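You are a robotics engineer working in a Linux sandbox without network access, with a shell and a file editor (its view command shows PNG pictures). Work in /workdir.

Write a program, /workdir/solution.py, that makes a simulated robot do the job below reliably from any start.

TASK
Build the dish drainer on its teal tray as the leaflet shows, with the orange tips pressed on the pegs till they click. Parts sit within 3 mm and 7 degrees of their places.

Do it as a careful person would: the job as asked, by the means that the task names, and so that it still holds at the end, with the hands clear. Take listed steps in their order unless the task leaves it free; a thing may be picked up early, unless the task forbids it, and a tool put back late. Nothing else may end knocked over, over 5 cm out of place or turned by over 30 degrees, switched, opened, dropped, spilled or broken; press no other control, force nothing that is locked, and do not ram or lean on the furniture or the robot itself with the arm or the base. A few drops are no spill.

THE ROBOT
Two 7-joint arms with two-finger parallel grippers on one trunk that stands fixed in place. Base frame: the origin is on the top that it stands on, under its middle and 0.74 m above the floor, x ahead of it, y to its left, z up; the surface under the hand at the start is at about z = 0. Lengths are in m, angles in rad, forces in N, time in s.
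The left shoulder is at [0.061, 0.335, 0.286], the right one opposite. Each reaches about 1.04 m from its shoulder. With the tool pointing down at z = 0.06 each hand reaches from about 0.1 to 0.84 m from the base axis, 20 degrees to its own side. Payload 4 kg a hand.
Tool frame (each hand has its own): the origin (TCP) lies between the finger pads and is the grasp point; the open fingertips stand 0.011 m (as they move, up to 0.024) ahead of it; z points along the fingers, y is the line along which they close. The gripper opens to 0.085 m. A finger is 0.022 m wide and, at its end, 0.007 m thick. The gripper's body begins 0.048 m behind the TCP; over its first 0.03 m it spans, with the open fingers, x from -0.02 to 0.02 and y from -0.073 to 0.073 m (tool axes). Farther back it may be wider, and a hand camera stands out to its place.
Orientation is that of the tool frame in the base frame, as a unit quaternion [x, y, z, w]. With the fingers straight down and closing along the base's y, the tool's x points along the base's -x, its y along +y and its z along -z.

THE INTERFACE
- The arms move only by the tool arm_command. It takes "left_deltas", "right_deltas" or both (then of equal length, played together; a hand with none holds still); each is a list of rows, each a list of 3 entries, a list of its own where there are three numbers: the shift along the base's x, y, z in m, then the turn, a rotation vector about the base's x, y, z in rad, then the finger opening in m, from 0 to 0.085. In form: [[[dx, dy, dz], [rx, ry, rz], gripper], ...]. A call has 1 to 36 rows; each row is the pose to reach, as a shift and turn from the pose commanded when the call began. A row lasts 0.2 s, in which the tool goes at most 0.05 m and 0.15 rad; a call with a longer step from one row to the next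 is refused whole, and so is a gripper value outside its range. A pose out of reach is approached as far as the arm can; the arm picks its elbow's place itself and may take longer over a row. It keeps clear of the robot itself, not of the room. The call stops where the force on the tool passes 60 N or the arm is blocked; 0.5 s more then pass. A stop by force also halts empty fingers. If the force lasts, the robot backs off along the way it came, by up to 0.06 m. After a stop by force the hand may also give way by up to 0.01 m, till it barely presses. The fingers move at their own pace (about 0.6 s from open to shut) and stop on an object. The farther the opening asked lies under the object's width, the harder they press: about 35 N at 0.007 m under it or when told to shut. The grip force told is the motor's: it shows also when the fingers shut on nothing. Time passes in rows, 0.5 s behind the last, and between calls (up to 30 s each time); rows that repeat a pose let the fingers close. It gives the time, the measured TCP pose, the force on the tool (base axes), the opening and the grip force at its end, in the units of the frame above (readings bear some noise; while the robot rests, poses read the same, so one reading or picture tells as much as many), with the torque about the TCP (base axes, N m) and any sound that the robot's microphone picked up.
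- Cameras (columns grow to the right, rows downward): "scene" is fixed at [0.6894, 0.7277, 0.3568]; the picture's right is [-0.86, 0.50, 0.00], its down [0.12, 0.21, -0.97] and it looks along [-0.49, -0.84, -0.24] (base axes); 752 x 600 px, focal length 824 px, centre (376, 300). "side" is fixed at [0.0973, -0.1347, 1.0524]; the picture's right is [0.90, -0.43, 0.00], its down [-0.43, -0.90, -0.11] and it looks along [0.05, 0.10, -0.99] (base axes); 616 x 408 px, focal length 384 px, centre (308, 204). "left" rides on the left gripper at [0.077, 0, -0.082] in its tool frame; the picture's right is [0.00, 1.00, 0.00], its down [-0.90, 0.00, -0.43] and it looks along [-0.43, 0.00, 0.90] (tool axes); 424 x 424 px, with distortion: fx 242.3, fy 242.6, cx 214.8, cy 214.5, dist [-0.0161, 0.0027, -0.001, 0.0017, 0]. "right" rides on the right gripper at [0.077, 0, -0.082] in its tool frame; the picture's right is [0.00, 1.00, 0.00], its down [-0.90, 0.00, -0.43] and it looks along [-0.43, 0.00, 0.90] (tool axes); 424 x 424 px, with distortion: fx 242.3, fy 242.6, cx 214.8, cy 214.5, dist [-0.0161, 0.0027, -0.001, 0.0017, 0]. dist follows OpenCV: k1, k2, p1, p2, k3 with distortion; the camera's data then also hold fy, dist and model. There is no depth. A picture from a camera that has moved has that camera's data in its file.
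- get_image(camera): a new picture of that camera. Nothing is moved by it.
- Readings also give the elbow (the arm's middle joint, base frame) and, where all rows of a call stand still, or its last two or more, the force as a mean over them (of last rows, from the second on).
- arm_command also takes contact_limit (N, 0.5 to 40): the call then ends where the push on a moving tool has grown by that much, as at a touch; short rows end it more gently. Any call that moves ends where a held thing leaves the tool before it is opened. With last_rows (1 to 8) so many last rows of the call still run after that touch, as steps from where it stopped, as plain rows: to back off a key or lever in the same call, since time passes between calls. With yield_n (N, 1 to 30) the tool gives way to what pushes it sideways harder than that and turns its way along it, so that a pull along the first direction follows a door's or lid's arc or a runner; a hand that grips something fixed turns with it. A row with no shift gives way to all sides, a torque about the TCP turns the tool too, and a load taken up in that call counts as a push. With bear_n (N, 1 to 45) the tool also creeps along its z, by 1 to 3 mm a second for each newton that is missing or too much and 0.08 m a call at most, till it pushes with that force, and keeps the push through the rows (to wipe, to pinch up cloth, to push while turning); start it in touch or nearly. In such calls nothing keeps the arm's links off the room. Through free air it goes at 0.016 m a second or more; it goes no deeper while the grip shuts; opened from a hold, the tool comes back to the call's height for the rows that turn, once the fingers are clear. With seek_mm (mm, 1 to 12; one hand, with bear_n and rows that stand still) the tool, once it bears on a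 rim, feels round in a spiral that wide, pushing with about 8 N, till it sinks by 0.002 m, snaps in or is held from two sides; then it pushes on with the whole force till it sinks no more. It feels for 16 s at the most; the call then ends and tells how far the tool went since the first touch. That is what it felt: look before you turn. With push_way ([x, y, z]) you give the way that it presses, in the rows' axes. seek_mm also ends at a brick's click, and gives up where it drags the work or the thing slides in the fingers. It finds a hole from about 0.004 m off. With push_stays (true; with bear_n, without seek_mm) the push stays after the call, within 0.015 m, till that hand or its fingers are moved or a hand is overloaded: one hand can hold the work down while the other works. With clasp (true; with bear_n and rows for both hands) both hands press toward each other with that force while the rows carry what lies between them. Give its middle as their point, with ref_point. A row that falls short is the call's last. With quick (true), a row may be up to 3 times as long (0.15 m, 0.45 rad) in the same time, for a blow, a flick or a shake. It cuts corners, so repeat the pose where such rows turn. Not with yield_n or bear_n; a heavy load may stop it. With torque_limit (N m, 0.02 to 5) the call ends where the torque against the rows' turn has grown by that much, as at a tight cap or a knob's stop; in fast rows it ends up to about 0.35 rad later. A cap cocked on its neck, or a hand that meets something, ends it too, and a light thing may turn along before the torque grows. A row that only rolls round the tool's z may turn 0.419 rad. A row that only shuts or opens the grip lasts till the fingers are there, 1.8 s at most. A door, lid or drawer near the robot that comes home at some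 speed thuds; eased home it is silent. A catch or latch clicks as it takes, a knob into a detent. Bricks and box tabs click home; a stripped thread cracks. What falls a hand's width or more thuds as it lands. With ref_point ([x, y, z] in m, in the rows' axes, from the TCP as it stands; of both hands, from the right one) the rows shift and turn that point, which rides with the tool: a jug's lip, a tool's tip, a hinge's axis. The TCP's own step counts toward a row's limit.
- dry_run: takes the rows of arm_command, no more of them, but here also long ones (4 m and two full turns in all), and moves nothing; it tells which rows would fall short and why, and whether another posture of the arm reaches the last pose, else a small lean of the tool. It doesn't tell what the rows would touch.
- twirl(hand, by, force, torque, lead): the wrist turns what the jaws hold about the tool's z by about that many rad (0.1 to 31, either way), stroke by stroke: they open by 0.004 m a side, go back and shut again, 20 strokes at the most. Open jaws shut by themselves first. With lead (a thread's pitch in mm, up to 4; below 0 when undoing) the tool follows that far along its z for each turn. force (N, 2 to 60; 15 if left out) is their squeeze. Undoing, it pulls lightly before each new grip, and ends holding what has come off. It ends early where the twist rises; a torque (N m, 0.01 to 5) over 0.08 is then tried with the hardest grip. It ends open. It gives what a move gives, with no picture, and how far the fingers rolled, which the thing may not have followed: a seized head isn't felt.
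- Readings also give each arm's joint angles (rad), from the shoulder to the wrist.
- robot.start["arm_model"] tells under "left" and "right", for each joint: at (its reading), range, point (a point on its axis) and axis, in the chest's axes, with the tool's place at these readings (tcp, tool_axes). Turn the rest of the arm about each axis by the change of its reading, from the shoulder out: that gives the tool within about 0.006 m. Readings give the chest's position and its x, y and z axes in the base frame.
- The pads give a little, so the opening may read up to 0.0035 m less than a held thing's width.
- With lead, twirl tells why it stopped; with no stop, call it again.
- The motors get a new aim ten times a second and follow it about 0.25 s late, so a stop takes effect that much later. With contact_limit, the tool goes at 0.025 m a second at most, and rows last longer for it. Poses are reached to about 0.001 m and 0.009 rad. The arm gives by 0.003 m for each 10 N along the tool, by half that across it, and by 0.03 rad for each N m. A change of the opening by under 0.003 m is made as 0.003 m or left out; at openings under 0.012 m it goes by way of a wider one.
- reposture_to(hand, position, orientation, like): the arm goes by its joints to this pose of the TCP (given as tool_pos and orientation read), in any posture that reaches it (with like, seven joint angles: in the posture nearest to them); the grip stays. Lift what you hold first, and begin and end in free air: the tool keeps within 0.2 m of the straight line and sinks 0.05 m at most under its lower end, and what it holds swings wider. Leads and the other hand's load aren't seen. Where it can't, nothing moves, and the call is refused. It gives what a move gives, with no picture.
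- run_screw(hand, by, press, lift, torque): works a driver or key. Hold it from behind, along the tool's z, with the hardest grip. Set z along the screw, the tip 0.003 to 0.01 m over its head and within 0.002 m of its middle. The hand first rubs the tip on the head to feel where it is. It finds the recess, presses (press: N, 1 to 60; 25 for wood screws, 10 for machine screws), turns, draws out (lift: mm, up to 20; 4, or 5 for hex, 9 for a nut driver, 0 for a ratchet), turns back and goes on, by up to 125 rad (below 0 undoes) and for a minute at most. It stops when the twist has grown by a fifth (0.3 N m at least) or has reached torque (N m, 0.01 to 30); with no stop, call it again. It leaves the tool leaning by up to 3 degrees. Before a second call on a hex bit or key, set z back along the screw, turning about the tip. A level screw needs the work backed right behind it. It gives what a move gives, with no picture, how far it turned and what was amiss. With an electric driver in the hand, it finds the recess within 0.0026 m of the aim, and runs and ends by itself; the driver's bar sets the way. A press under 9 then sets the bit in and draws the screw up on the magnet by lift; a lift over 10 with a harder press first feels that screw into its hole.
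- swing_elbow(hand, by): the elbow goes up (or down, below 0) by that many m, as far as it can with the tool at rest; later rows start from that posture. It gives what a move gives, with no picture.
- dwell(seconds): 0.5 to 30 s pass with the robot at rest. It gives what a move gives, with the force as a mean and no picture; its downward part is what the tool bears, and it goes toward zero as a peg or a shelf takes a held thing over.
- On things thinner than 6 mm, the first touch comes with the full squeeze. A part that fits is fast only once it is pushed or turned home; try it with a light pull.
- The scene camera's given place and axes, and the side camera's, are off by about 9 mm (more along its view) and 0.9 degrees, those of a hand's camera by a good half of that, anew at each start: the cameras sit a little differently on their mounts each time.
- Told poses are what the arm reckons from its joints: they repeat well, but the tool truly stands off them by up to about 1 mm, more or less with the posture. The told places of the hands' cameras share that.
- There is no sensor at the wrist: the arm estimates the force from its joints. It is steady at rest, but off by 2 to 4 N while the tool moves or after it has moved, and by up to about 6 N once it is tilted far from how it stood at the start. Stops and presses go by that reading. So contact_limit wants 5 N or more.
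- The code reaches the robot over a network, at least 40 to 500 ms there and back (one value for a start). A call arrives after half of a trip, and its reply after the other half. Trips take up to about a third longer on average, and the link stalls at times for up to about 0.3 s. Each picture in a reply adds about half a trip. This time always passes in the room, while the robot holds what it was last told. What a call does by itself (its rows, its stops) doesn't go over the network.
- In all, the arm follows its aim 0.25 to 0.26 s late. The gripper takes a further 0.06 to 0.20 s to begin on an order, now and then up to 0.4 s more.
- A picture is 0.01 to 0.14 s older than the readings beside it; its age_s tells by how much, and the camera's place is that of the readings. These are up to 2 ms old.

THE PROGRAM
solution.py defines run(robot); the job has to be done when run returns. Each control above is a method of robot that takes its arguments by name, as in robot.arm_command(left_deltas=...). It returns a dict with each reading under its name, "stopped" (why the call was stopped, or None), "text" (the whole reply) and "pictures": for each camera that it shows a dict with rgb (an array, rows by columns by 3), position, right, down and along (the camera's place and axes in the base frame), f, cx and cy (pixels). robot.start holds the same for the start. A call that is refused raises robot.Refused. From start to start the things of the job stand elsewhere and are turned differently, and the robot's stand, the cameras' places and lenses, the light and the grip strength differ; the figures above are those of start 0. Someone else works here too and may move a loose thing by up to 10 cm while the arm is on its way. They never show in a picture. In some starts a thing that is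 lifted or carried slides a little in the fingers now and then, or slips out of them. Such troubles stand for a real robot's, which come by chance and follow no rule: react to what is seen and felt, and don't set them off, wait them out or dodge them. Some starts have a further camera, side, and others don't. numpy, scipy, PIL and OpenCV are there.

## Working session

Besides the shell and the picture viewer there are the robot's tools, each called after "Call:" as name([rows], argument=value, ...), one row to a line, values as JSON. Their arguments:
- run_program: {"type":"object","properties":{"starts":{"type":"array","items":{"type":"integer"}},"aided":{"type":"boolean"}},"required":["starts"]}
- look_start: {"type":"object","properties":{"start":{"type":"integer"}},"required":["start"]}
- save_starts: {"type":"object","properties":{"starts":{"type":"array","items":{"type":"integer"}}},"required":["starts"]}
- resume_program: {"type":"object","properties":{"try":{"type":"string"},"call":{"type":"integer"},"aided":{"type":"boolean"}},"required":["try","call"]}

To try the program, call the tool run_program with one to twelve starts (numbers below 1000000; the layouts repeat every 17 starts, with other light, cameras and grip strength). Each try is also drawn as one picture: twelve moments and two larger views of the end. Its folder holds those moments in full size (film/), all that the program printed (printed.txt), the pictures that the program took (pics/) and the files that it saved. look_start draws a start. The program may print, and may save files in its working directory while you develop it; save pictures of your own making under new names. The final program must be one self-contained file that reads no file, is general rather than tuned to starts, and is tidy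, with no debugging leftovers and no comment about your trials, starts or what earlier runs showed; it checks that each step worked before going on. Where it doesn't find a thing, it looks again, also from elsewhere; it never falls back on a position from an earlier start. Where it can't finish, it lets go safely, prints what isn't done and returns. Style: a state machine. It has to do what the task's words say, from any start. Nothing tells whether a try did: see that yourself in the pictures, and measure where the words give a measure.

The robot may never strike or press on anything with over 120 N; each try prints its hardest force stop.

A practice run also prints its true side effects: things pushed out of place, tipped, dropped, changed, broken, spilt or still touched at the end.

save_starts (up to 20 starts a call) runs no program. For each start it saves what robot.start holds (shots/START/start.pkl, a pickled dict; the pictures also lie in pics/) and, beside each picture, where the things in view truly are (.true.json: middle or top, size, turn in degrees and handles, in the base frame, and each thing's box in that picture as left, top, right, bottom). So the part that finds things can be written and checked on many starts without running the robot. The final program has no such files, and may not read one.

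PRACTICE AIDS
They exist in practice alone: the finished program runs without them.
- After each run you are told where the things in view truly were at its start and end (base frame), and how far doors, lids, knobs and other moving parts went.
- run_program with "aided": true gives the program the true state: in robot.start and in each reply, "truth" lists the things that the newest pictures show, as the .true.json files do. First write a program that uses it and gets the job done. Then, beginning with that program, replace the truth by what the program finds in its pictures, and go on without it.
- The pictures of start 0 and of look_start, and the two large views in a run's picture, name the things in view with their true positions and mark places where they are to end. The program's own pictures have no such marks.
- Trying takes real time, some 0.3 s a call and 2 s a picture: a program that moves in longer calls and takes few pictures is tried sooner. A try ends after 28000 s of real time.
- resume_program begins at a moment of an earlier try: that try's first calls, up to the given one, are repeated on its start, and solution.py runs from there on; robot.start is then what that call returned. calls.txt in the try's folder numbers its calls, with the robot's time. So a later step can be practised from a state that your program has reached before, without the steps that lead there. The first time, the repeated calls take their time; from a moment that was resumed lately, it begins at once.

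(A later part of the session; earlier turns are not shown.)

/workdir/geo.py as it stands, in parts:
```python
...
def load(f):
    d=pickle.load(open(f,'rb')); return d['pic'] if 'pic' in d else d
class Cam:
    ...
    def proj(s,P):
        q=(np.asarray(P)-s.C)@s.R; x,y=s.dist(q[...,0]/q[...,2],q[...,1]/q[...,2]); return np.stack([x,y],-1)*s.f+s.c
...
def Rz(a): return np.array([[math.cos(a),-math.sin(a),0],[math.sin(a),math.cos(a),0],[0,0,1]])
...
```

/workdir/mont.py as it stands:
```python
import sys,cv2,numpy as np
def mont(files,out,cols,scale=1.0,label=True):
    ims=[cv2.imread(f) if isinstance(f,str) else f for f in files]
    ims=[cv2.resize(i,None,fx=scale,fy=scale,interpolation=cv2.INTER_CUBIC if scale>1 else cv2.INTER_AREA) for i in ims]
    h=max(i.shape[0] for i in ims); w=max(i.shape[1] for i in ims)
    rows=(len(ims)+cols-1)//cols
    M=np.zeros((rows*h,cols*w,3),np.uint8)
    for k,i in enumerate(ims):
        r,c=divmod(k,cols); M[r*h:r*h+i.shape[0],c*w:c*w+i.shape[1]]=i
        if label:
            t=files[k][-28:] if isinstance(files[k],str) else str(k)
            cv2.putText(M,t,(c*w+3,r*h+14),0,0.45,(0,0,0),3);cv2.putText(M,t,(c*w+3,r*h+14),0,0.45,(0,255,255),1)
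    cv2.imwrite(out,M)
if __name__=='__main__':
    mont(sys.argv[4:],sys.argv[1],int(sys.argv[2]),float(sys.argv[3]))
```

```bash
cd /workdir; cat > meas.py <<'E'
from geo import *
from mont import mont
np.set_printoptions(suppress=True,linewidth=170,precision=2)
cal=np.load('cal0.npy')
def cams(pats):
    out=[]
    for p in pats:
        for f in sorted(glob.glob(p)):
            h=0 if ('left' in f or 'hoop' in f or '002_start0/tray' in f) else 1
            c=Cam(load(f),cal[h]); c.hand=h; c.name=f; c.log=np.log(cv2.GaussianBlur(c.rgb.astype(np.float32),(0,0),0.6)+25); out.append(c)
    return out
def seg(a,b,n,r=0):
    a=np.array(a,float);b=np.array(b,float); t=(np.arange(n)+.5)/n; P=a+(b-a)*t[:,None]; T=np.tile((b-a)/np.linalg.norm(b-a),(n,1))
    if r: return np.r_[np.c_[P,T,np.full(n,r)],np.c_[P,T,np.full(n,-r)]]
    return np.c_[P,T,np.zeros(n)]
def circ(c,r,n,ax=2):
    a=np.arange(n)*2*np.pi/n; P=np.c_[np.cos(a),np.sin(a),0*a]; T=np.c_[-np.sin(a),np.cos(a),0*a]
    P=np.roll(P,ax-2,1);T=np.roll(T,ax-2,1)
    return np.c_[np.array(c)+r*P,T,0*a]
def rect(x0,x1,y0,y1,z,n):
    return np.r_[seg([x0,y0,z],[x1,y0,z],n),seg([x1,y0,z],[x1,y1,z],n),seg([x1,y1,z],[x0,y1,z],n),seg([x0,y1,z],[x0,y0,z],n)]
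def world(E,p,cam):
    R=Rz(math.radians(p['yaw'])); P=E[:,:3]@R.T/1000+np.array([p['x'],p['y'],0])/1000; T=E[:,3:6]@R.T
    n=np.cross(T,P-cam.C); n/=np.linalg.norm(n,axis=1)[:,None]; return P+n*E[:,6:7]/1000,T
def local(p,cam): return (cam.C*1000-[p['x'],p['y'],0])@Rz(math.radians(p['yaw']))
def search(c,uv,n,reach):
    s=np.arange(-reach-1,reach+1.01,.25); t=np.c_[-n[:,1],n[:,0]]; pr=0
    for k in(-1,0,1):
        q=(uv[:,None]+s[None,:,None]*n[:,None]+k*t[:,None]).astype(np.float32); pr=pr+cv2.remap(c.log,q[...,0],q[...,1],cv2.INTER_CUBIC)/3
    g=np.linalg.norm(pr[:,4:]-pr[:,:-4],axis=2); s=s[2:-2]; k=(g*np.exp(-.5*(s/reach)**2)).argmax(1); i=np.arange(len(k))
    for _ in range(4):
        k=np.clip(k,1,len(s)-2); k=k+(g[i,k+1]>g[i,k])-(g[i,k-1]>g[i,k]).astype(int)
    ok=(k>0)&(k<len(s)-1); k=np.clip(k,1,len(s)-2); a,b,d=g[i,k-1],g[i,k],g[i,k+1]
    return s[k]+.25*np.clip(.5*(a-d)/np.minimum(a-2*b+d,-1e-9),-1,1), b*ok
def fit(cs,model,p,free,reaches=(3,3,2,2,1.5,1.5,1.2),thr=0.05,shift=0.4):
    p=dict(p)
    for c in cs: c.c0=getattr(c,'c0',c.c.copy())
    for reach in reaches:
        A=[];b=[];W=[]
        for j,c in enumerate(cs):
            E,vis=model(p,local(p,c)); P,T=world(E,p,c); uv=c.proj(P); d=c.proj(P+1e-4*T)-uv; d/=np.linalg.norm(d,axis=1)[:,None]; n=np.c_[-d[:,1],d[:,0]]
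            off,st=search(c,uv,n,reach); ok=vis&(st>thr)&(uv.min(1)>5)&(uv.max(1)<418)&~((uv[:,1]>255)&(abs(uv[:,0]-215)>75))
            J=np.zeros((len(P),len(free)+2*len(cs)))
            for k,f in enumerate(free):
                q=dict(p);q[f]+=.01; J[:,k]=((c.proj(world(model(q,local(p,c))[0],q,c)[0])-uv)*n).sum(1)/.01
            J[:,len(free)+2*j:len(free)+2*j+2]=n
            A.append(J[ok]);b.append(off[ok]);W.append(np.minimum(st[ok]/(3*thr),1))
        A=np.vstack(A);b=np.concatenate(b);W=np.concatenate(W);x=np.zeros(A.shape[1])
        pri=np.r_[np.full(len(free),.01),np.full(2*len(cs),1/shift**2)]; x0=np.r_[np.zeros(len(free)),np.concatenate([c.c-c.c0 for c in cs])]
        for _ in range(6):
            w=W/(1+((b-A@x)/(reach/4))**2); x=np.linalg.solve(A.T@(A*w[:,None])+np.diag(pri),A.T@(w*b)-pri*x0)
        for k,f in enumerate(free): p[f]+=x[k]
        for j,c in enumerate(cs): c.c=c.c+x[len(free)+2*j:len(free)+2*j+2]
    print('mad',np.median(abs(b-A@x)).round(3),len(b),{k:round(float(v),2) for k,v in p.items()}); return p
def draw(c,model,p,S=4,pad=15):
    E,vis=model(p,local(p,c)); uv=c.proj(world(E,p,c)[0])[vis]; lo=np.clip(uv.min(0)-pad,0,400).astype(int); hi=np.clip(uv.max(0)+pad,20,424).astype(int)
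    im=cv2.resize(c.rgb[lo[1]:hi[1],lo[0]:hi[0],::-1],None,fx=S,fy=S,interpolation=cv2.INTER_CUBIC)
    for u in (uv-lo+.5)*S-.5: cv2.circle(im,(int(u[0]*8),int(u[1]*8)),9,(255,0,255),-1,cv2.LINE_AA,3)
    return im
E
cat > m_tray.py <<'E'
from meas import *
cs=cams(['runs/003_start0/*_tray_*.pkl'])
def model(p,C):
    E=[];V=[]
    def add(e,v=True): E.append(e);V.append(np.broadcast_to(v,len(e)))
    for k in range(4):
        for s in(-1,1):
            c=[p['hx']+k*p['hp'],p['hy']+s*p['hw']]
            e=circ(c+[p['hz']],p['hr'],16); u=e[:,:2]-c; v=C-e[:,:3]; add(e,(u*v[:,:2]).sum(1)/p['hr']/v[:,2]<0.6)
            add(circ(c+[p['hZ']],p['hR'],16))
    for c in([p['px0'],p['py0']],[p['px1'],p['py0']],[p['px0'],p['py1']]):
        e=circ(c+[p['pz']],p['pr'],16); u=e[:,:2]-c; v=C-e[:,:3]; add(e,(u*v[:,:2]).sum(1)/p['pr']/v[:,2]<0.6); add(circ(c+[p['pZ']],p['pR'],16))
    L,W=p['L'],p['W']
    add(rect(-L,L,-W,W,p['H'],20))
    e=rect(-L,L,-W,W,p['z0'],20); n=np.c_[e[:,4],-e[:,3]]; add(e,((C-e[:,:3])[:,:2]*n).sum(1)>25)
    add(rect(p['cx']-p['ca'],p['cx']+p['ca'],p['cy']-p['cb'],p['cy']+p['cb'],p['cH'],10))
    e=rect(p['cx']-p['ia'],p['cx']+p['ia'],p['cy']-p['ib'],p['cy']+p['ib'],p['F'],10); n=np.c_[e[:,4],-e[:,3]]; add(e,((C-e[:,:3])[:,:2]*n).sum(1)<-25)
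    return np.vstack(E),np.concatenate(V)
p=dict(x=325,y=11,yaw=-82,hx=-108.5,hp=32.1,hy=-1.7,hw=40.1,hz=28.5,hr=5,hZ=30.5,hR=9,px0=36.2,px1=96.6,py0=-43.8,py1=40.5,pz=32.5,pr=6.5,pZ=34.3,pR=10.7,L=135.5,W=72.3,H=16,z0=0,cx=99,cy=31,ca=31,cb=38,cH=24,ia=28,ib=35,F=10)
p=fit(cs,model,p,list(p))
pickle.dump(p,open('p_tray.pkl','wb'))
mont([draw(cs[i],model,p,3) for i in (1,5,17,19)],'v/a.png',2,1,False)
E
python3 m_tray.py
```

```text
mad 0.202 9894 {'x': 323.27, 'y': 10.42, 'yaw': -81.96, 'hx': -108.74, 'hp': 32.14, 'hy': 0.11, 'hw': 40.19, 'hz': 29.35, 'hr': 3.71, 'hZ': 30.69, 'hR': 8.05, 'px0': 35.95, 'px1': 96.45, 'py0': -42.11, 'py1': 42.34, 'pz': 33.76, 'pr': 5.97, 'pZ': 35.2, 'pR': 10.58, 'L': 132.37, 'W': 69.29, 'H': 17.6, 'z0': 0.0, 'cx': 98.35, 'cy': 29.41, 'ca': 29.7, 'cb': 37.81, 'cH': 25.38, 'ia': 28.29, 'ib': 36.87, 'F': 18.93}
```

View /workdir/v/a.png

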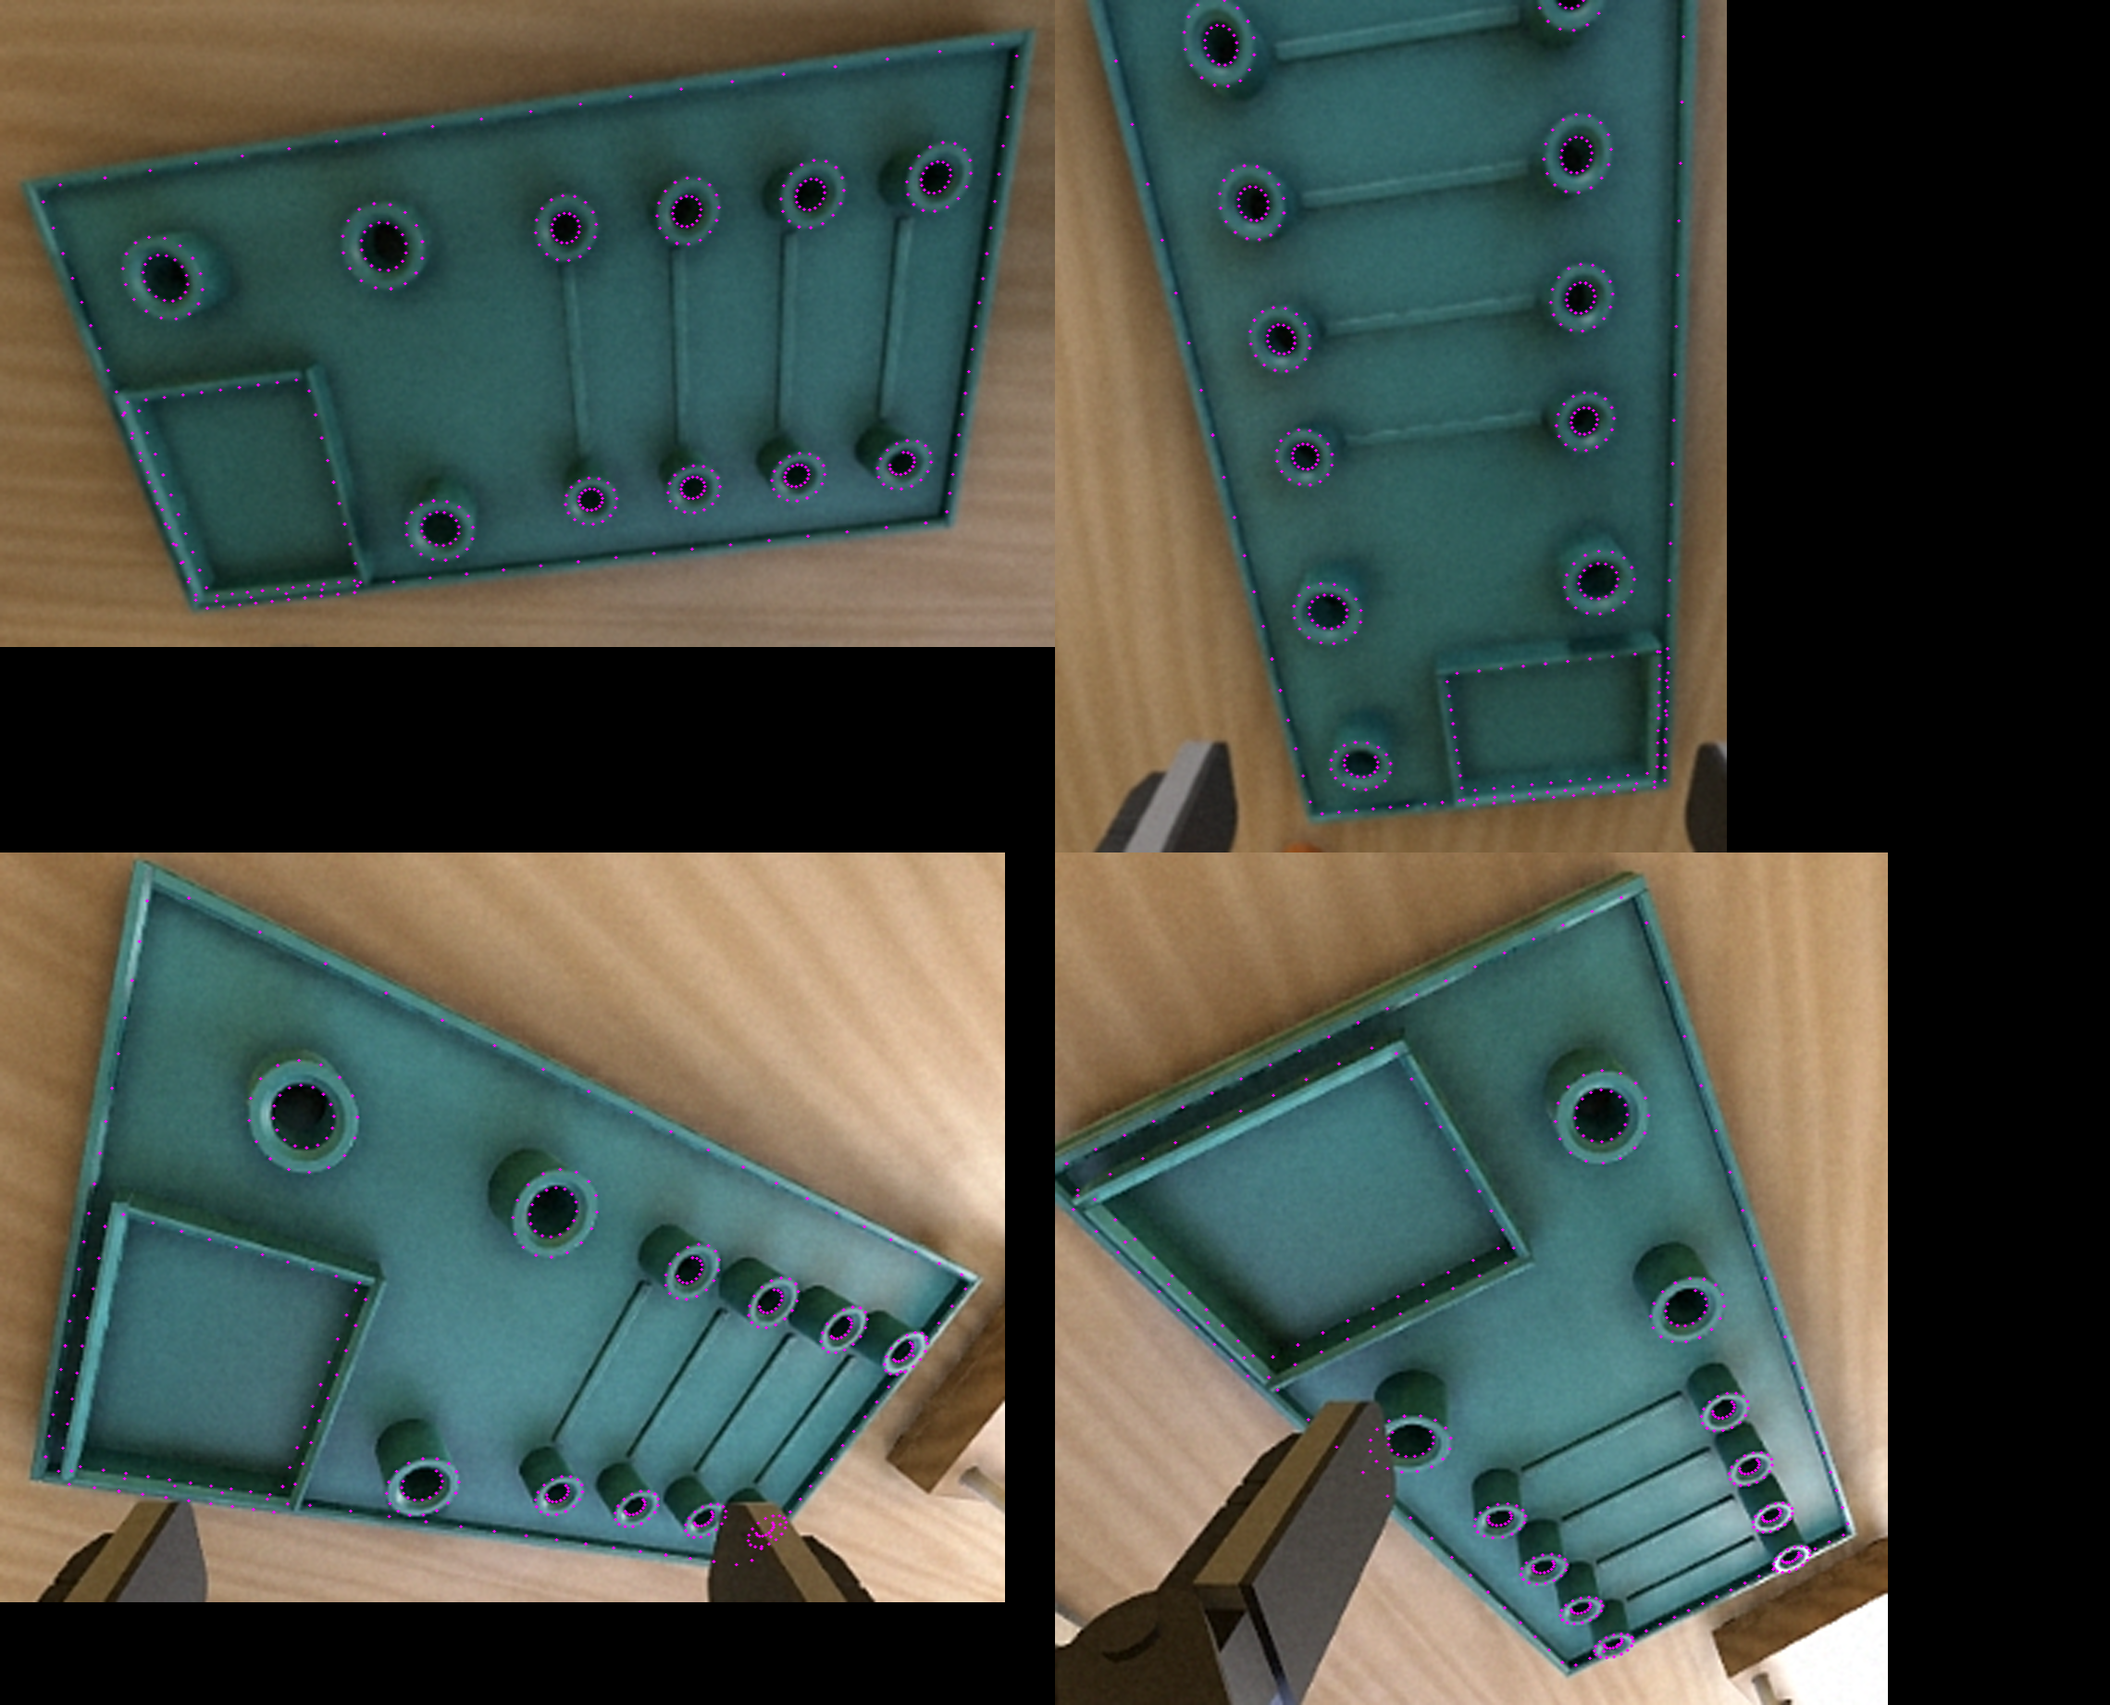

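```bash
cd /workdir; python3 - <<'E'
s=open('meas.py').read()
s=s.replace("c.log=np.log(cv2.GaussianBlur(c.rgb.astype(np.float32),(0,0),0.6)+25)","c.log=cv2.GaussianBlur(c.rgb.astype(np.float32),(0,0),0.5)/np.median(c.rgb)")
s=s.replace("def search(c,uv,n,reach):","def search(c,uv,n,reach,pol):")
s=s.replace("g=np.linalg.norm(pr[:,4:]-pr[:,:-4],axis=2);","D=pr[:,4:]-pr[:,:-4]; g=np.where(pol.any(1)[:,None],np.maximum((D*pol[:,None]).sum(2),0),np.linalg.norm(D,axis=2));")
s=s.replace("search(c,uv,n,reach); ok","search(c,uv,n,reach,E[:,7:10] if E.shape[1]>7 else np.zeros((len(E),3))); ok")
s+='''
def pol(e,w=(0,0,0)): return np.c_[e,np.tile(w,(len(e),1))]
'''
open('meas.py','w').write(s)
E
cat > m_tray.py <<'E'
from meas import *
cs=cams(['runs/003_start0/*_tray_*.pkl','runs/002_start0/tray*.pkl'])
DARK=(.3,.65,.65); TEAL=(1,-.3,-.6); LIGHT=(-.3,-.65,-.65)
def model(p,C):
    E=[];V=[]
    def add(e,v=True,w=(0,0,0)): E.append(pol(e,w));V.append(np.broadcast_to(v,len(e)))
    for k in range(4):
        for s in(-1,1):
            c=[p['hx']+k*p['hp'],p['hy']+s*p['hw']]
            e=circ(c+[p['hz']],p['hr'],16); u=e[:,:2]-c; v=C-e[:,:3]; add(e,(u*v[:,:2]).sum(1)/p['hr']/v[:,2]<0.6,DARK)
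            add(circ(c+[p['hZ']],p['hR'],16),True,LIGHT)
    for c in([p['px0'],p['py0']],[p['px1'],p['py0']],[p['px0'],p['py1']]):
        e=circ(c+[p['pz']],p['pr'],16); u=e[:,:2]-c; v=C-e[:,:3]; add(e,(u*v[:,:2]).sum(1)/p['pr']/v[:,2]<0.6,DARK); add(circ(c+[p['pZ']],p['pR'],16),True,LIGHT)
    L,W=p['L'],p['W']
    e=rect(-L,L,-W,W,p['H'],20); n=np.c_[e[:,4],-e[:,3]]; add(e,((C-e[:,:3])[:,:2]*n).sum(1)<-5,TEAL)
    e=rect(-L,L,-W,W,p['z0'],20); n=np.c_[e[:,4],-e[:,3]]; add(e,((C-e[:,:3])[:,:2]*n).sum(1)>5,TEAL)
    e=rect(p['cx']-p['ca'],p['cx']+p['ca'],p['cy']-p['cb'],p['cy']+p['cb'],p['cH'],10); n=np.c_[e[:,4],-e[:,3]]; add(e,((C-e[:,:3])[:,:2]*n).sum(1)>25,LIGHT)
    e=rect(p['cx']-p['ja'],p['cx']+p['ja'],p['cy']-p['jb'],p['cy']+p['jb'],p['jH'],10); n=np.c_[e[:,4],-e[:,3]]; add(e,((C-e[:,:3])[:,:2]*n).sum(1)<-25,DARK)
    e=rect(p['cx']-p['ia'],p['cx']+p['ia'],p['cy']-p['ib'],p['cy']+p['ib'],p['F'],10); n=np.c_[e[:,4],-e[:,3]]; add(e,((C-e[:,:3])[:,:2]*n).sum(1)<-50,LIGHT)
    return np.vstack(E),np.concatenate(V)
p=dict(x=323.3,y=10.4,yaw=-82,hx=-108.5,hp=32.1,hy=0,hw=40.1,hz=28.5,hr=4.5,hZ=30.5,hR=8.5,px0=36.2,px1=96.6,py0=-42,py1=42,pz=32.5,pr=6.5,pZ=34.3,pR=10.7,L=135.5,W=72.3,H=16,z0=0,cx=98.3,cy=29.4,ca=31,cb=38,cH=24,ia=28,ib=35,F=10,ja=28,jb=35,jH=23)
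p=fit(cs,model,p,list(p),thr=0.04)
pickle.dump(p,open('p_tray.pkl','wb'))
mont([draw(cs[i],model,p,2.5) for i in (1,17,19,25)],'v/a.png',2,1,False)
print([ (c.c-c.c0).round(1) for c in cs])
E
python3 m_tray.py; R=runs/003_start0; python3 mont.py v/b.png 6 0.75 $R/left_hoop*.png $R/right_peg*.png $R/right_cup*.png $R/right_fing_0.png
```

```text
mad 0.171 10625 {'x': 323.35, 'y': 10.24, 'yaw': -81.94, 'hx': -108.66, 'hp': 32.08, 'hy': 0.08, 'hw': 40.12, 'hz': 29.64, 'hr': 4.07, 'hZ': 31.23, 'hR': 7.95, 'px0': 35.77, 'px1': 96.15, 'py0': -42.13, 'py1': 42.21, 'pz': 33.96, 'pr': 6.21, 'pZ': 35.57, 'pR': 10.51, 'L': 134.79, 'W': 71.57, 'H': 19.72, 'z0': 4.72, 'cx': 96.1, 'cy': 27.5, 'ca': 31.26, 'cb': 39.16, 'cH': 27.97, 'ia': 23.55, 'ib': 32.31, 'F': 17.01, 'ja': 27.66, 'jb': 33.22, 'jH': 26.08}
[array([-0.1,  0. ]), array([-0. , -0.3]), array([-0.1,  0. ]), array([-0.3, -0.1]), array([-0.1, -0.2]), array([-0.3, -0.2]), array([-0.2, -0.4]), array([-0.3, -0.2]), array([0.3, 0. ]), array([ 0.4, -0.2]), array([0.1, 0.1]), array([ 0.1, -0.1]), array([0.3, 0.2]), array([ 0., -0.]), array([-0.1,  0.1]), array([-0.5, -0.4]), array([-0.2, -0.3]), array([-0.4, -0.2]), array([-0.1, -0.7]), array([0.3, 0.2]), array([0.3, 0.2]), array([0.2, 0.6]), array([-0.1,  0.2]), array([-0.1,  0.6]), array([-0.1, -0.8]), array([ 0.7, -0.8]), array([-0.1,  1.7])]
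```

View /workdir/v/a.png

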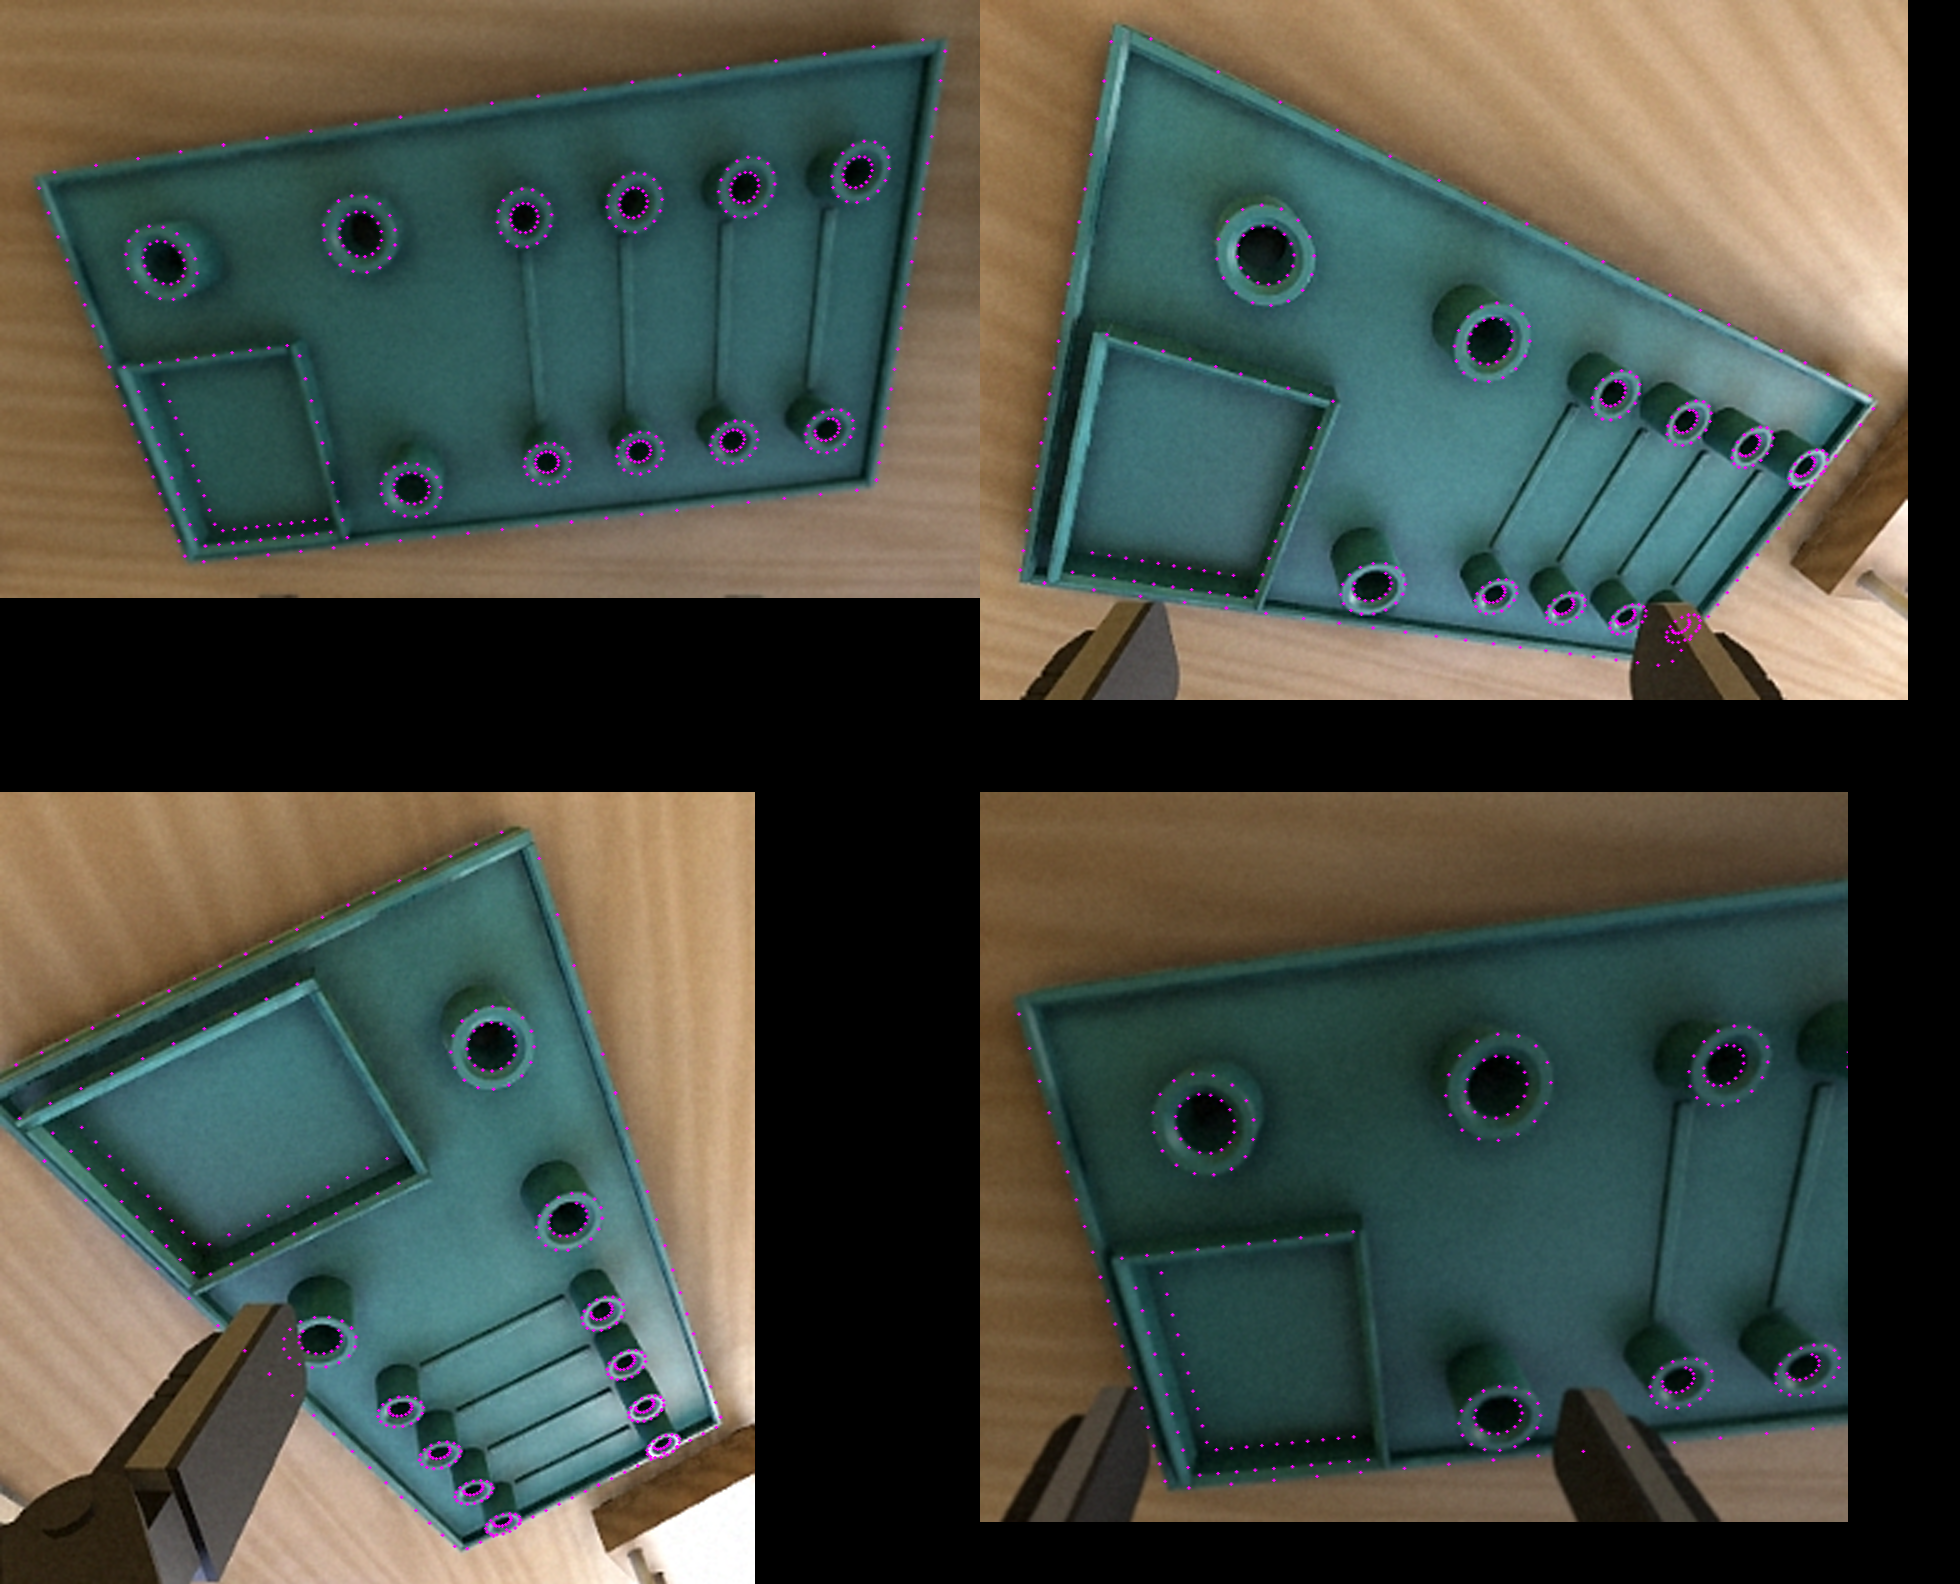

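View /workdir/v/b.png

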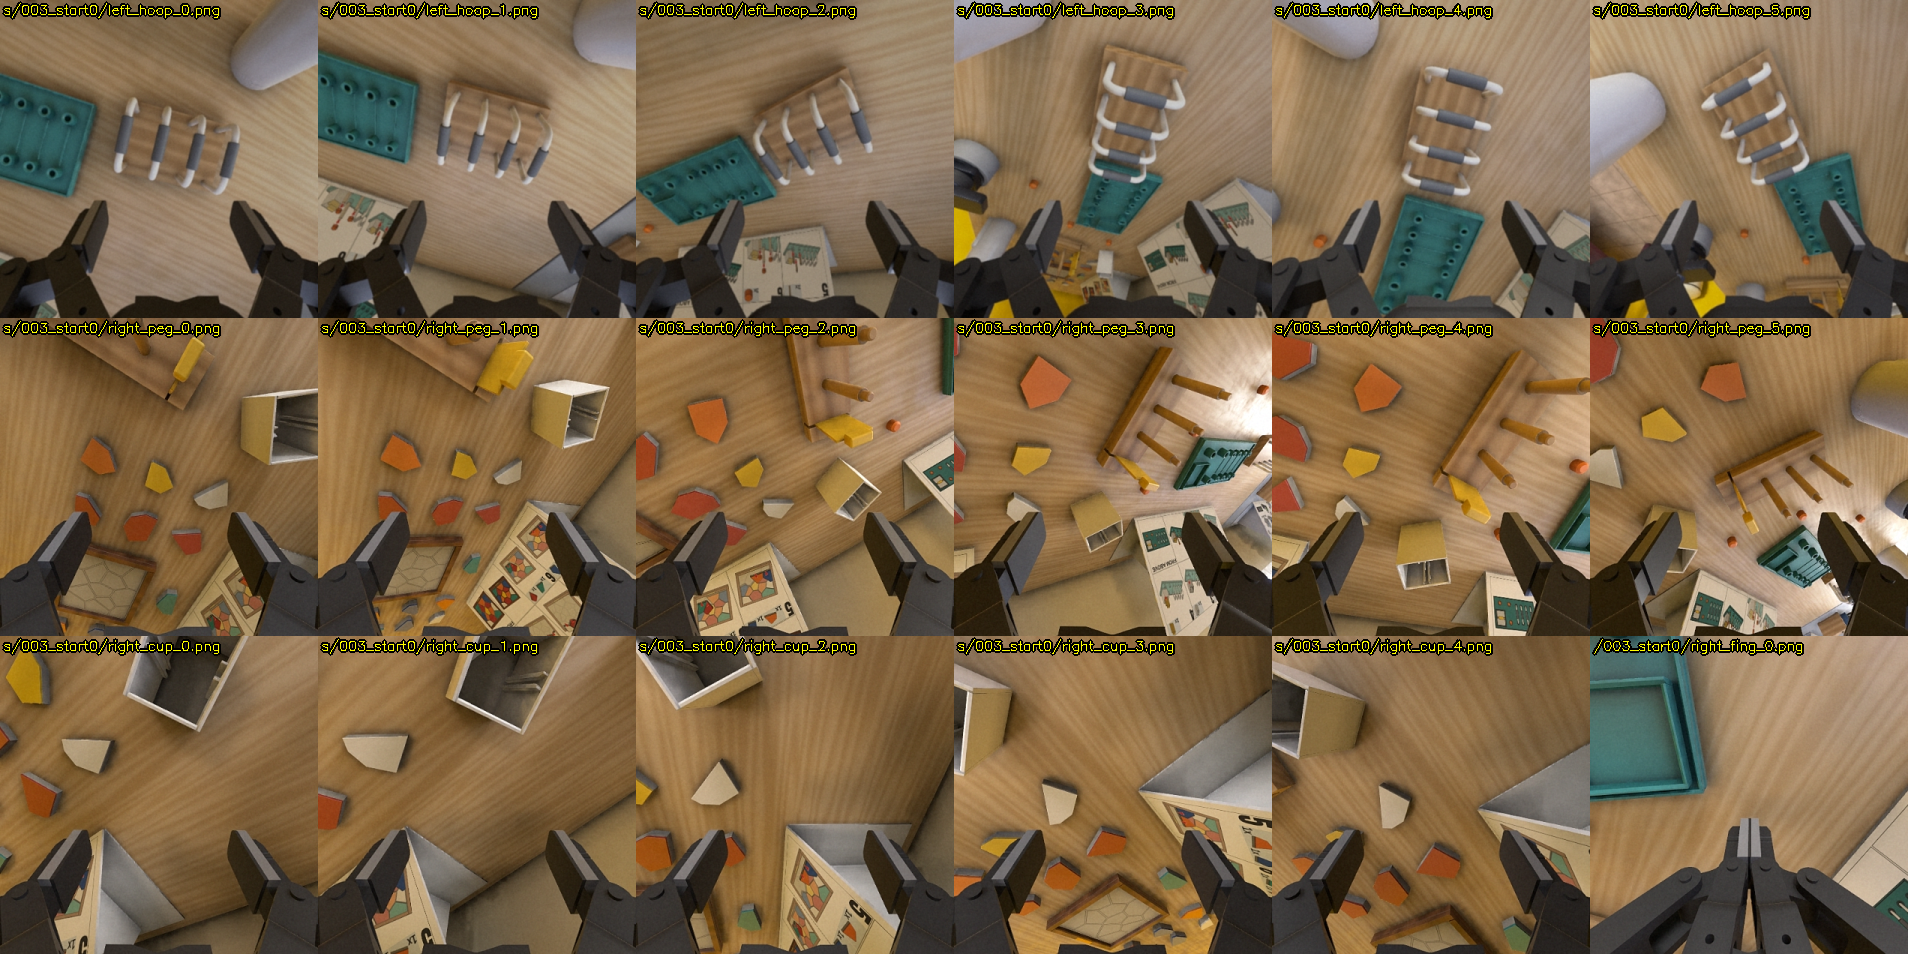

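```bash
cd /workdir; mkdir -p src; cat > src/a_geom.py <<'E'
import math
from dataclasses import dataclass, field

import cv2
import numpy as np
from scipy.spatial.transform import Rotation

MM = 0.001
DEG = math.pi / 180
HANDS = ("left", "right")


# ---------------------------------------------------------------- poses

def shift(x=0.0, y=0.0, z=0.0):
    """4x4 translations; the arguments broadcast."""
    xyz = np.stack(np.broadcast_arrays(x, y, z), -1)
    pose = np.tile(np.eye(4), xyz.shape[:-1] + (1, 1))
    pose[..., :3, 3] = xyz
    return pose


def turn(axis, angle):
    """4x4 rotations about the axis "x", "y" or "z"."""
    i, j = {"x": (1, 2), "y": (2, 0), "z": (0, 1)}[axis]
    pose = np.tile(np.eye(4), np.shape(angle) + (1, 1))
    pose[..., i, i] = pose[..., j, j] = np.cos(angle)
    pose[..., j, i] = np.sin(angle)
    pose[..., i, j] = -np.sin(angle)
    return pose


def frame(position, rotation):
    pose = np.eye(4)
    pose[:3, :3], pose[:3, 3] = rotation, position
    return pose


def inverse(pose):
    return np.linalg.inv(pose)


def moved(pose, points):
    """Points (n, 3) taken through one pose or a stack of poses."""
    return points @ np.swapaxes(pose[..., :3, :3], -1, -2) + pose[..., None, :3, 3]


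def nudged(pose, step):
    """Poses shifted by step[:3] and turned about their own origin by step[3:], in base axes."""
    step = np.asarray(step, float)
    result = np.tile(pose, step.shape[:-1] + (1, 1))
    result[..., :3, :3] = Rotation.from_rotvec(step[..., 3:]).as_matrix() @ pose[:3, :3]
    result[..., :3, 3] += step[..., :3]
    return result


def difference(to, start):
    """The step for which nudged(start, step) is `to`."""
    spin = Rotation.from_matrix(to[:3, :3] @ start[:3, :3].T).as_rotvec()
    return np.r_[to[:3, 3] - start[:3, 3], spin]


def gap(a, b):
    """Distance and angle between two poses."""
    step = difference(a, b)
    return np.linalg.norm(step[:3]), np.linalg.norm(step[3:])


def unit(vectors):
    return vectors / np.maximum(np.linalg.norm(vectors, axis=-1, keepdims=True), 1e-12)


def grid(*axes):
    """All combinations of the values on the axes, one array for each axis."""
    return [a.ravel() for a in np.meshgrid(*axes, indexing="ij")]


TOOL_DOWN = turn("y", math.pi)

E
cat > src/c_arm.py <<'E'

# ---------------------------------------------------------------- the arms

SHOULDER = {"left": np.array([0.06, 0.33, 0.286]), "right": np.array([0.06, -0.33, 0.286])}
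UPPER_ARM, FOREARM, WRIST_TO_TOOL = 0.4208, 0.3143, 0.3095
# Postures keep the elbow on top: azimuth, shoulder, elbow, forearm roll, wrist bend, wrist roll.
POSTURE_LOW = np.array([-2.6, -0.7, 0.45, -1.4, 0.35, -2.7])
POSTURE_HIGH = np.array([2.6, 1.6, 2.47, 1.4, 1.9, 2.7])
CAMERA_ON_TOOL = shift(0.077, 0, -0.082) @ turn("y", -25.4 * DEG) @ turn("z", 90 * DEG)


def posture_for(hand, tool):
    """Inverse kinematics for one tool pose or a stack of them."""
    wrist = tool[..., :3, 3] - WRIST_TO_TOOL * tool[..., :3, 2] - SHOULDER[hand]
    span = np.linalg.norm(wrist, axis=-1)
    cosine = (span ** 2 - UPPER_ARM ** 2 - FOREARM ** 2) / (2 * UPPER_ARM * FOREARM)
    elbow = np.arccos(np.clip(cosine, -1, 1))
    azimuth = np.arctan2(wrist[..., 1], wrist[..., 0])
    shoulder = np.arccos(wrist[..., 2] / span) - np.arctan2(
        FOREARM * np.sin(elbow), UPPER_ARM + FOREARM * np.cos(elbow))
    m = turn("y", -shoulder - elbow) @ turn("z", -azimuth) @ tool @ turn("z", math.pi)
    return np.stack([azimuth, shoulder, elbow, np.arctan2(m[..., 1, 2], m[..., 0, 2]),
                     np.arccos(np.clip(m[..., 2, 2], -1, 1)), np.arctan2(m[..., 2, 1], -m[..., 2, 0])], -1)


def tool_for(hand, posture):
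    """Forward kinematics for one posture or a stack of them."""
    azimuth, shoulder, elbow, roll, bend, wrist = np.moveaxis(posture, -1, 0)
    return (shift(*SHOULDER[hand]) @ turn("z", azimuth) @ turn("y", shoulder) @ shift(z=UPPER_ARM)
            @ turn("y", elbow) @ shift(z=FOREARM) @ turn("z", roll) @ turn("y", bend)
            @ turn("z", wrist + math.pi) @ shift(z=WRIST_TO_TOOL))


def joint_room(hand, tool):
    """How far (rad) the tightest joint stays from its limit; below 0 is out of reach."""
    posture = posture_for(hand, tool)
    return np.minimum(posture - POSTURE_LOW, POSTURE_HIGH - posture).min(-1)


def joint_angles(hand, posture):
    """The seven joint readings that belong to a posture."""
    side = 1 if hand == "left" else -1
    azimuth, shoulder, elbow, roll, bend, wrist = posture
    return [-side * azimuth, shoulder, 0.0, elbow, side * roll, bend, side * wrist]


def straight(start, end, stride=0.04, swing=0.13):
    """Row poses along the straight line from start to end."""
    distance, angle = gap(end, start)
    count = max(1, math.ceil(max(distance / stride, angle / swing)))
    return list(nudged(start, np.outer(np.arange(1, count + 1) / count, difference(end, start))))


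def sweep(hand, start, end):
    """Row poses from start to end that change the posture evenly, and so stay in reach."""
    first, last = posture_for(hand, start), posture_for(hand, end)
    share = np.linspace(0, 1, 41)
    fine = tool_for(hand, first + np.outer(share, last - first))
    lengths = np.linalg.norm(np.diff(fine[:, :3, 3], axis=0), axis=1)
    angles = Rotation.from_matrix(fine[1:, :3, :3] @ np.swapaxes(fine[:-1, :3, :3], 1, 2)).magnitude()
    rows = np.r_[0, np.cumsum(np.maximum(lengths / 0.04, angles / 0.135) + 1e-9)]
    share = np.interp(np.linspace(0, rows[-1], math.ceil(rows[-1]) + 1)[1:], rows, share)
    return list(tool_for(hand, first + np.outer(share, last - first)))

E
cat > dev.py <<'E'
import pickle
def look_from(target,dist,yaw,elev,off=0.15):
    cam=shift(*target)@turn('z',yaw)@turn('y',-elev)@shift(z=dist)@turn('y',-off)@TOOL_DOWN@turn('z',90*DEG)
    return cam@inverse(CAMERA_ON_TOOL)
class Dev:
    def __init__(s,robot):
        s.r=robot; s.g={h:0.085 for h in HANDS}; s.read(robot.start); s.cmd=dict(s.T)
    def read(s,o):
        s.o=o; s.T={h:frame(o[h+'_tool_pos'],Rotation.from_quat(o[h+'_orientation']).as_matrix()) for h in HANDS}
        x=[l for l in o['text'].split('\n') if not l.startswith(('left','right','chest','clock'))]
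        if x or o['stopped']: print('   !!',o['clock'],o['stopped'],x)
    def home(s,h,T):
        s.read(s.r.reposture_to(hand=h,position=T[:3,3].tolist(),orientation=Rotation.from_matrix(T[:3,:3]).as_quat().tolist(),like=joint_angles(h,posture_for(h,T)))); s.cmd[h]=T
    def play(s,h,poses,g=None,**kw):
        if g is not None: s.g[h]=g
        for k in range(0,len(poses),20):
            part=poses[k:k+20]; D=[difference(p,s.cmd[h]) for p in part]
            o=s.r.arm_command(**{h+'_deltas':[[d[:3].tolist(),d[3:].tolist(),s.g[h]] for d in D]},**kw); s.read(o)
            a,b=gap(s.T[h],part[-1]); s.cmd[h]=part[-1]
            if o['stopped'] or a>0.004 or b>0.03:
                print('   short',h,a,b,o[h+'_joint angles']); s.cmd[h]=s.T[h]; return False
        return True
    def line(s,h,T,g=None,hold=0,stride=0.03,**kw): return s.play(h,straight(s.cmd[h],T,stride)+[T]*hold,g,**kw)
    def go(s,h,T,z=0.2,hold=2):
        up=lambda P: shift(z=max(0,z-P[2,3]))@P
        a,b=up(s.cmd[h]),up(T)
        return s.play(h,straight(s.cmd[h],a)+[a]+sweep(h,a,b)+[b]+straight(b,T)+[T]*hold)
    def snap(s,h,name):
        o=s.r.get_image(camera=h); pic=o['pictures'][h]
        pickle.dump({'pic':pic,'truth':o.get('truth'),'T':s.T,'o':{k:v for k,v in s.o.items() if k!='pictures'}},open(name+'.pkl','wb'))
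        cv2.imwrite(name+'.png',pic['rgb'][...,::-1]); return o
def park(h): 
    k=1 if h=='left' else -1
    return shift(0.27,k*0.58,0.3)@turn('z',-k*100*DEG)@TOOL_DOWN
E
cat src/a_geom.py src/c_arm.py dev.py > solution.py; cat >> solution.py <<'E'
def run(robot):
    np.set_printoptions(suppress=True,precision=2,linewidth=200)
    D=Dev(robot); tr={}
    for t in robot.start['truth']: tr.setdefault(t['name'],[]).append(t)
    print(robot.start['truth'][0])
    for h in HANDS: D.home(h,park(h))
    def orbit(h,name,c,views,zmin):
        for i,(y,e,d) in enumerate(views):
            T=look_from(c,d,y*DEG,e*DEG)
            if T[2,3]<zmin: T=shift(z=zmin-T[2,3])@T
            if joint_room(h,T)<0: print('skip',name,i,posture_for(h,T)); continue
            D.go(h,T,z=zmin+0.02); D.snap(h,f'{h}_{name}_{i}')
    tray=tr['drainer tray'][0]['centre']
    for h,k in (('left',1),('right',-1)):
        orbit(h,'tray',tray,[(-k*y,e,d) for y,e,d in [(90,10,.24),(110,35,.24),(150,30,.22),(180,5,.22),(215,30,.22),(270,25,.22),(320,5,.22)]],0.15)
        if h=='left':
            orbit(h,'hoop',np.mean([t['centre'] for t in tr['plate hoop']],0),[(y,e,.21) for y,e in [(-60,20),(-100,30),(-140,35),(180,20),(180,45),(140,35),(100,35),(60,20)]],0.135)
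        else:
            orbit(h,'peg',np.mean([t['centre'] for t in tr['cup peg']],0)+[0.02,0,0.01],[(y,e,.19) for y,e in [(60,20),(100,30),(140,35),(180,15),(180,45),(-140,35),(-100,35),(-60,20)]],0.14)
            orbit(h,'cup',np.array(tr['cutlery cup'][0]['centre'])+[0,0,0.02],[(y,e,.17) for y,e in [(-60,5),(-100,20),(-150,30),(180,0),(140,30),(100,20)]],0.14)
            orbit(h,'tip',tr['peg tip'][1]['centre'],[(y,e,.17) for y,e in [(90,10),(130,30),(180,35)]],0.06)
        D.go(h,park(h),hold=0)
        for i in range(4):
            p=robot.get_image(camera=h)['pictures'][h]; print(p['position']*1000,p['along']*1000,p['age_s']); robot.dwell(seconds=0.5)
        print((park(h)@CAMERA_ON_TOOL)[:3,[3,2]].T*1000)
E
```

```text
(no output)
```

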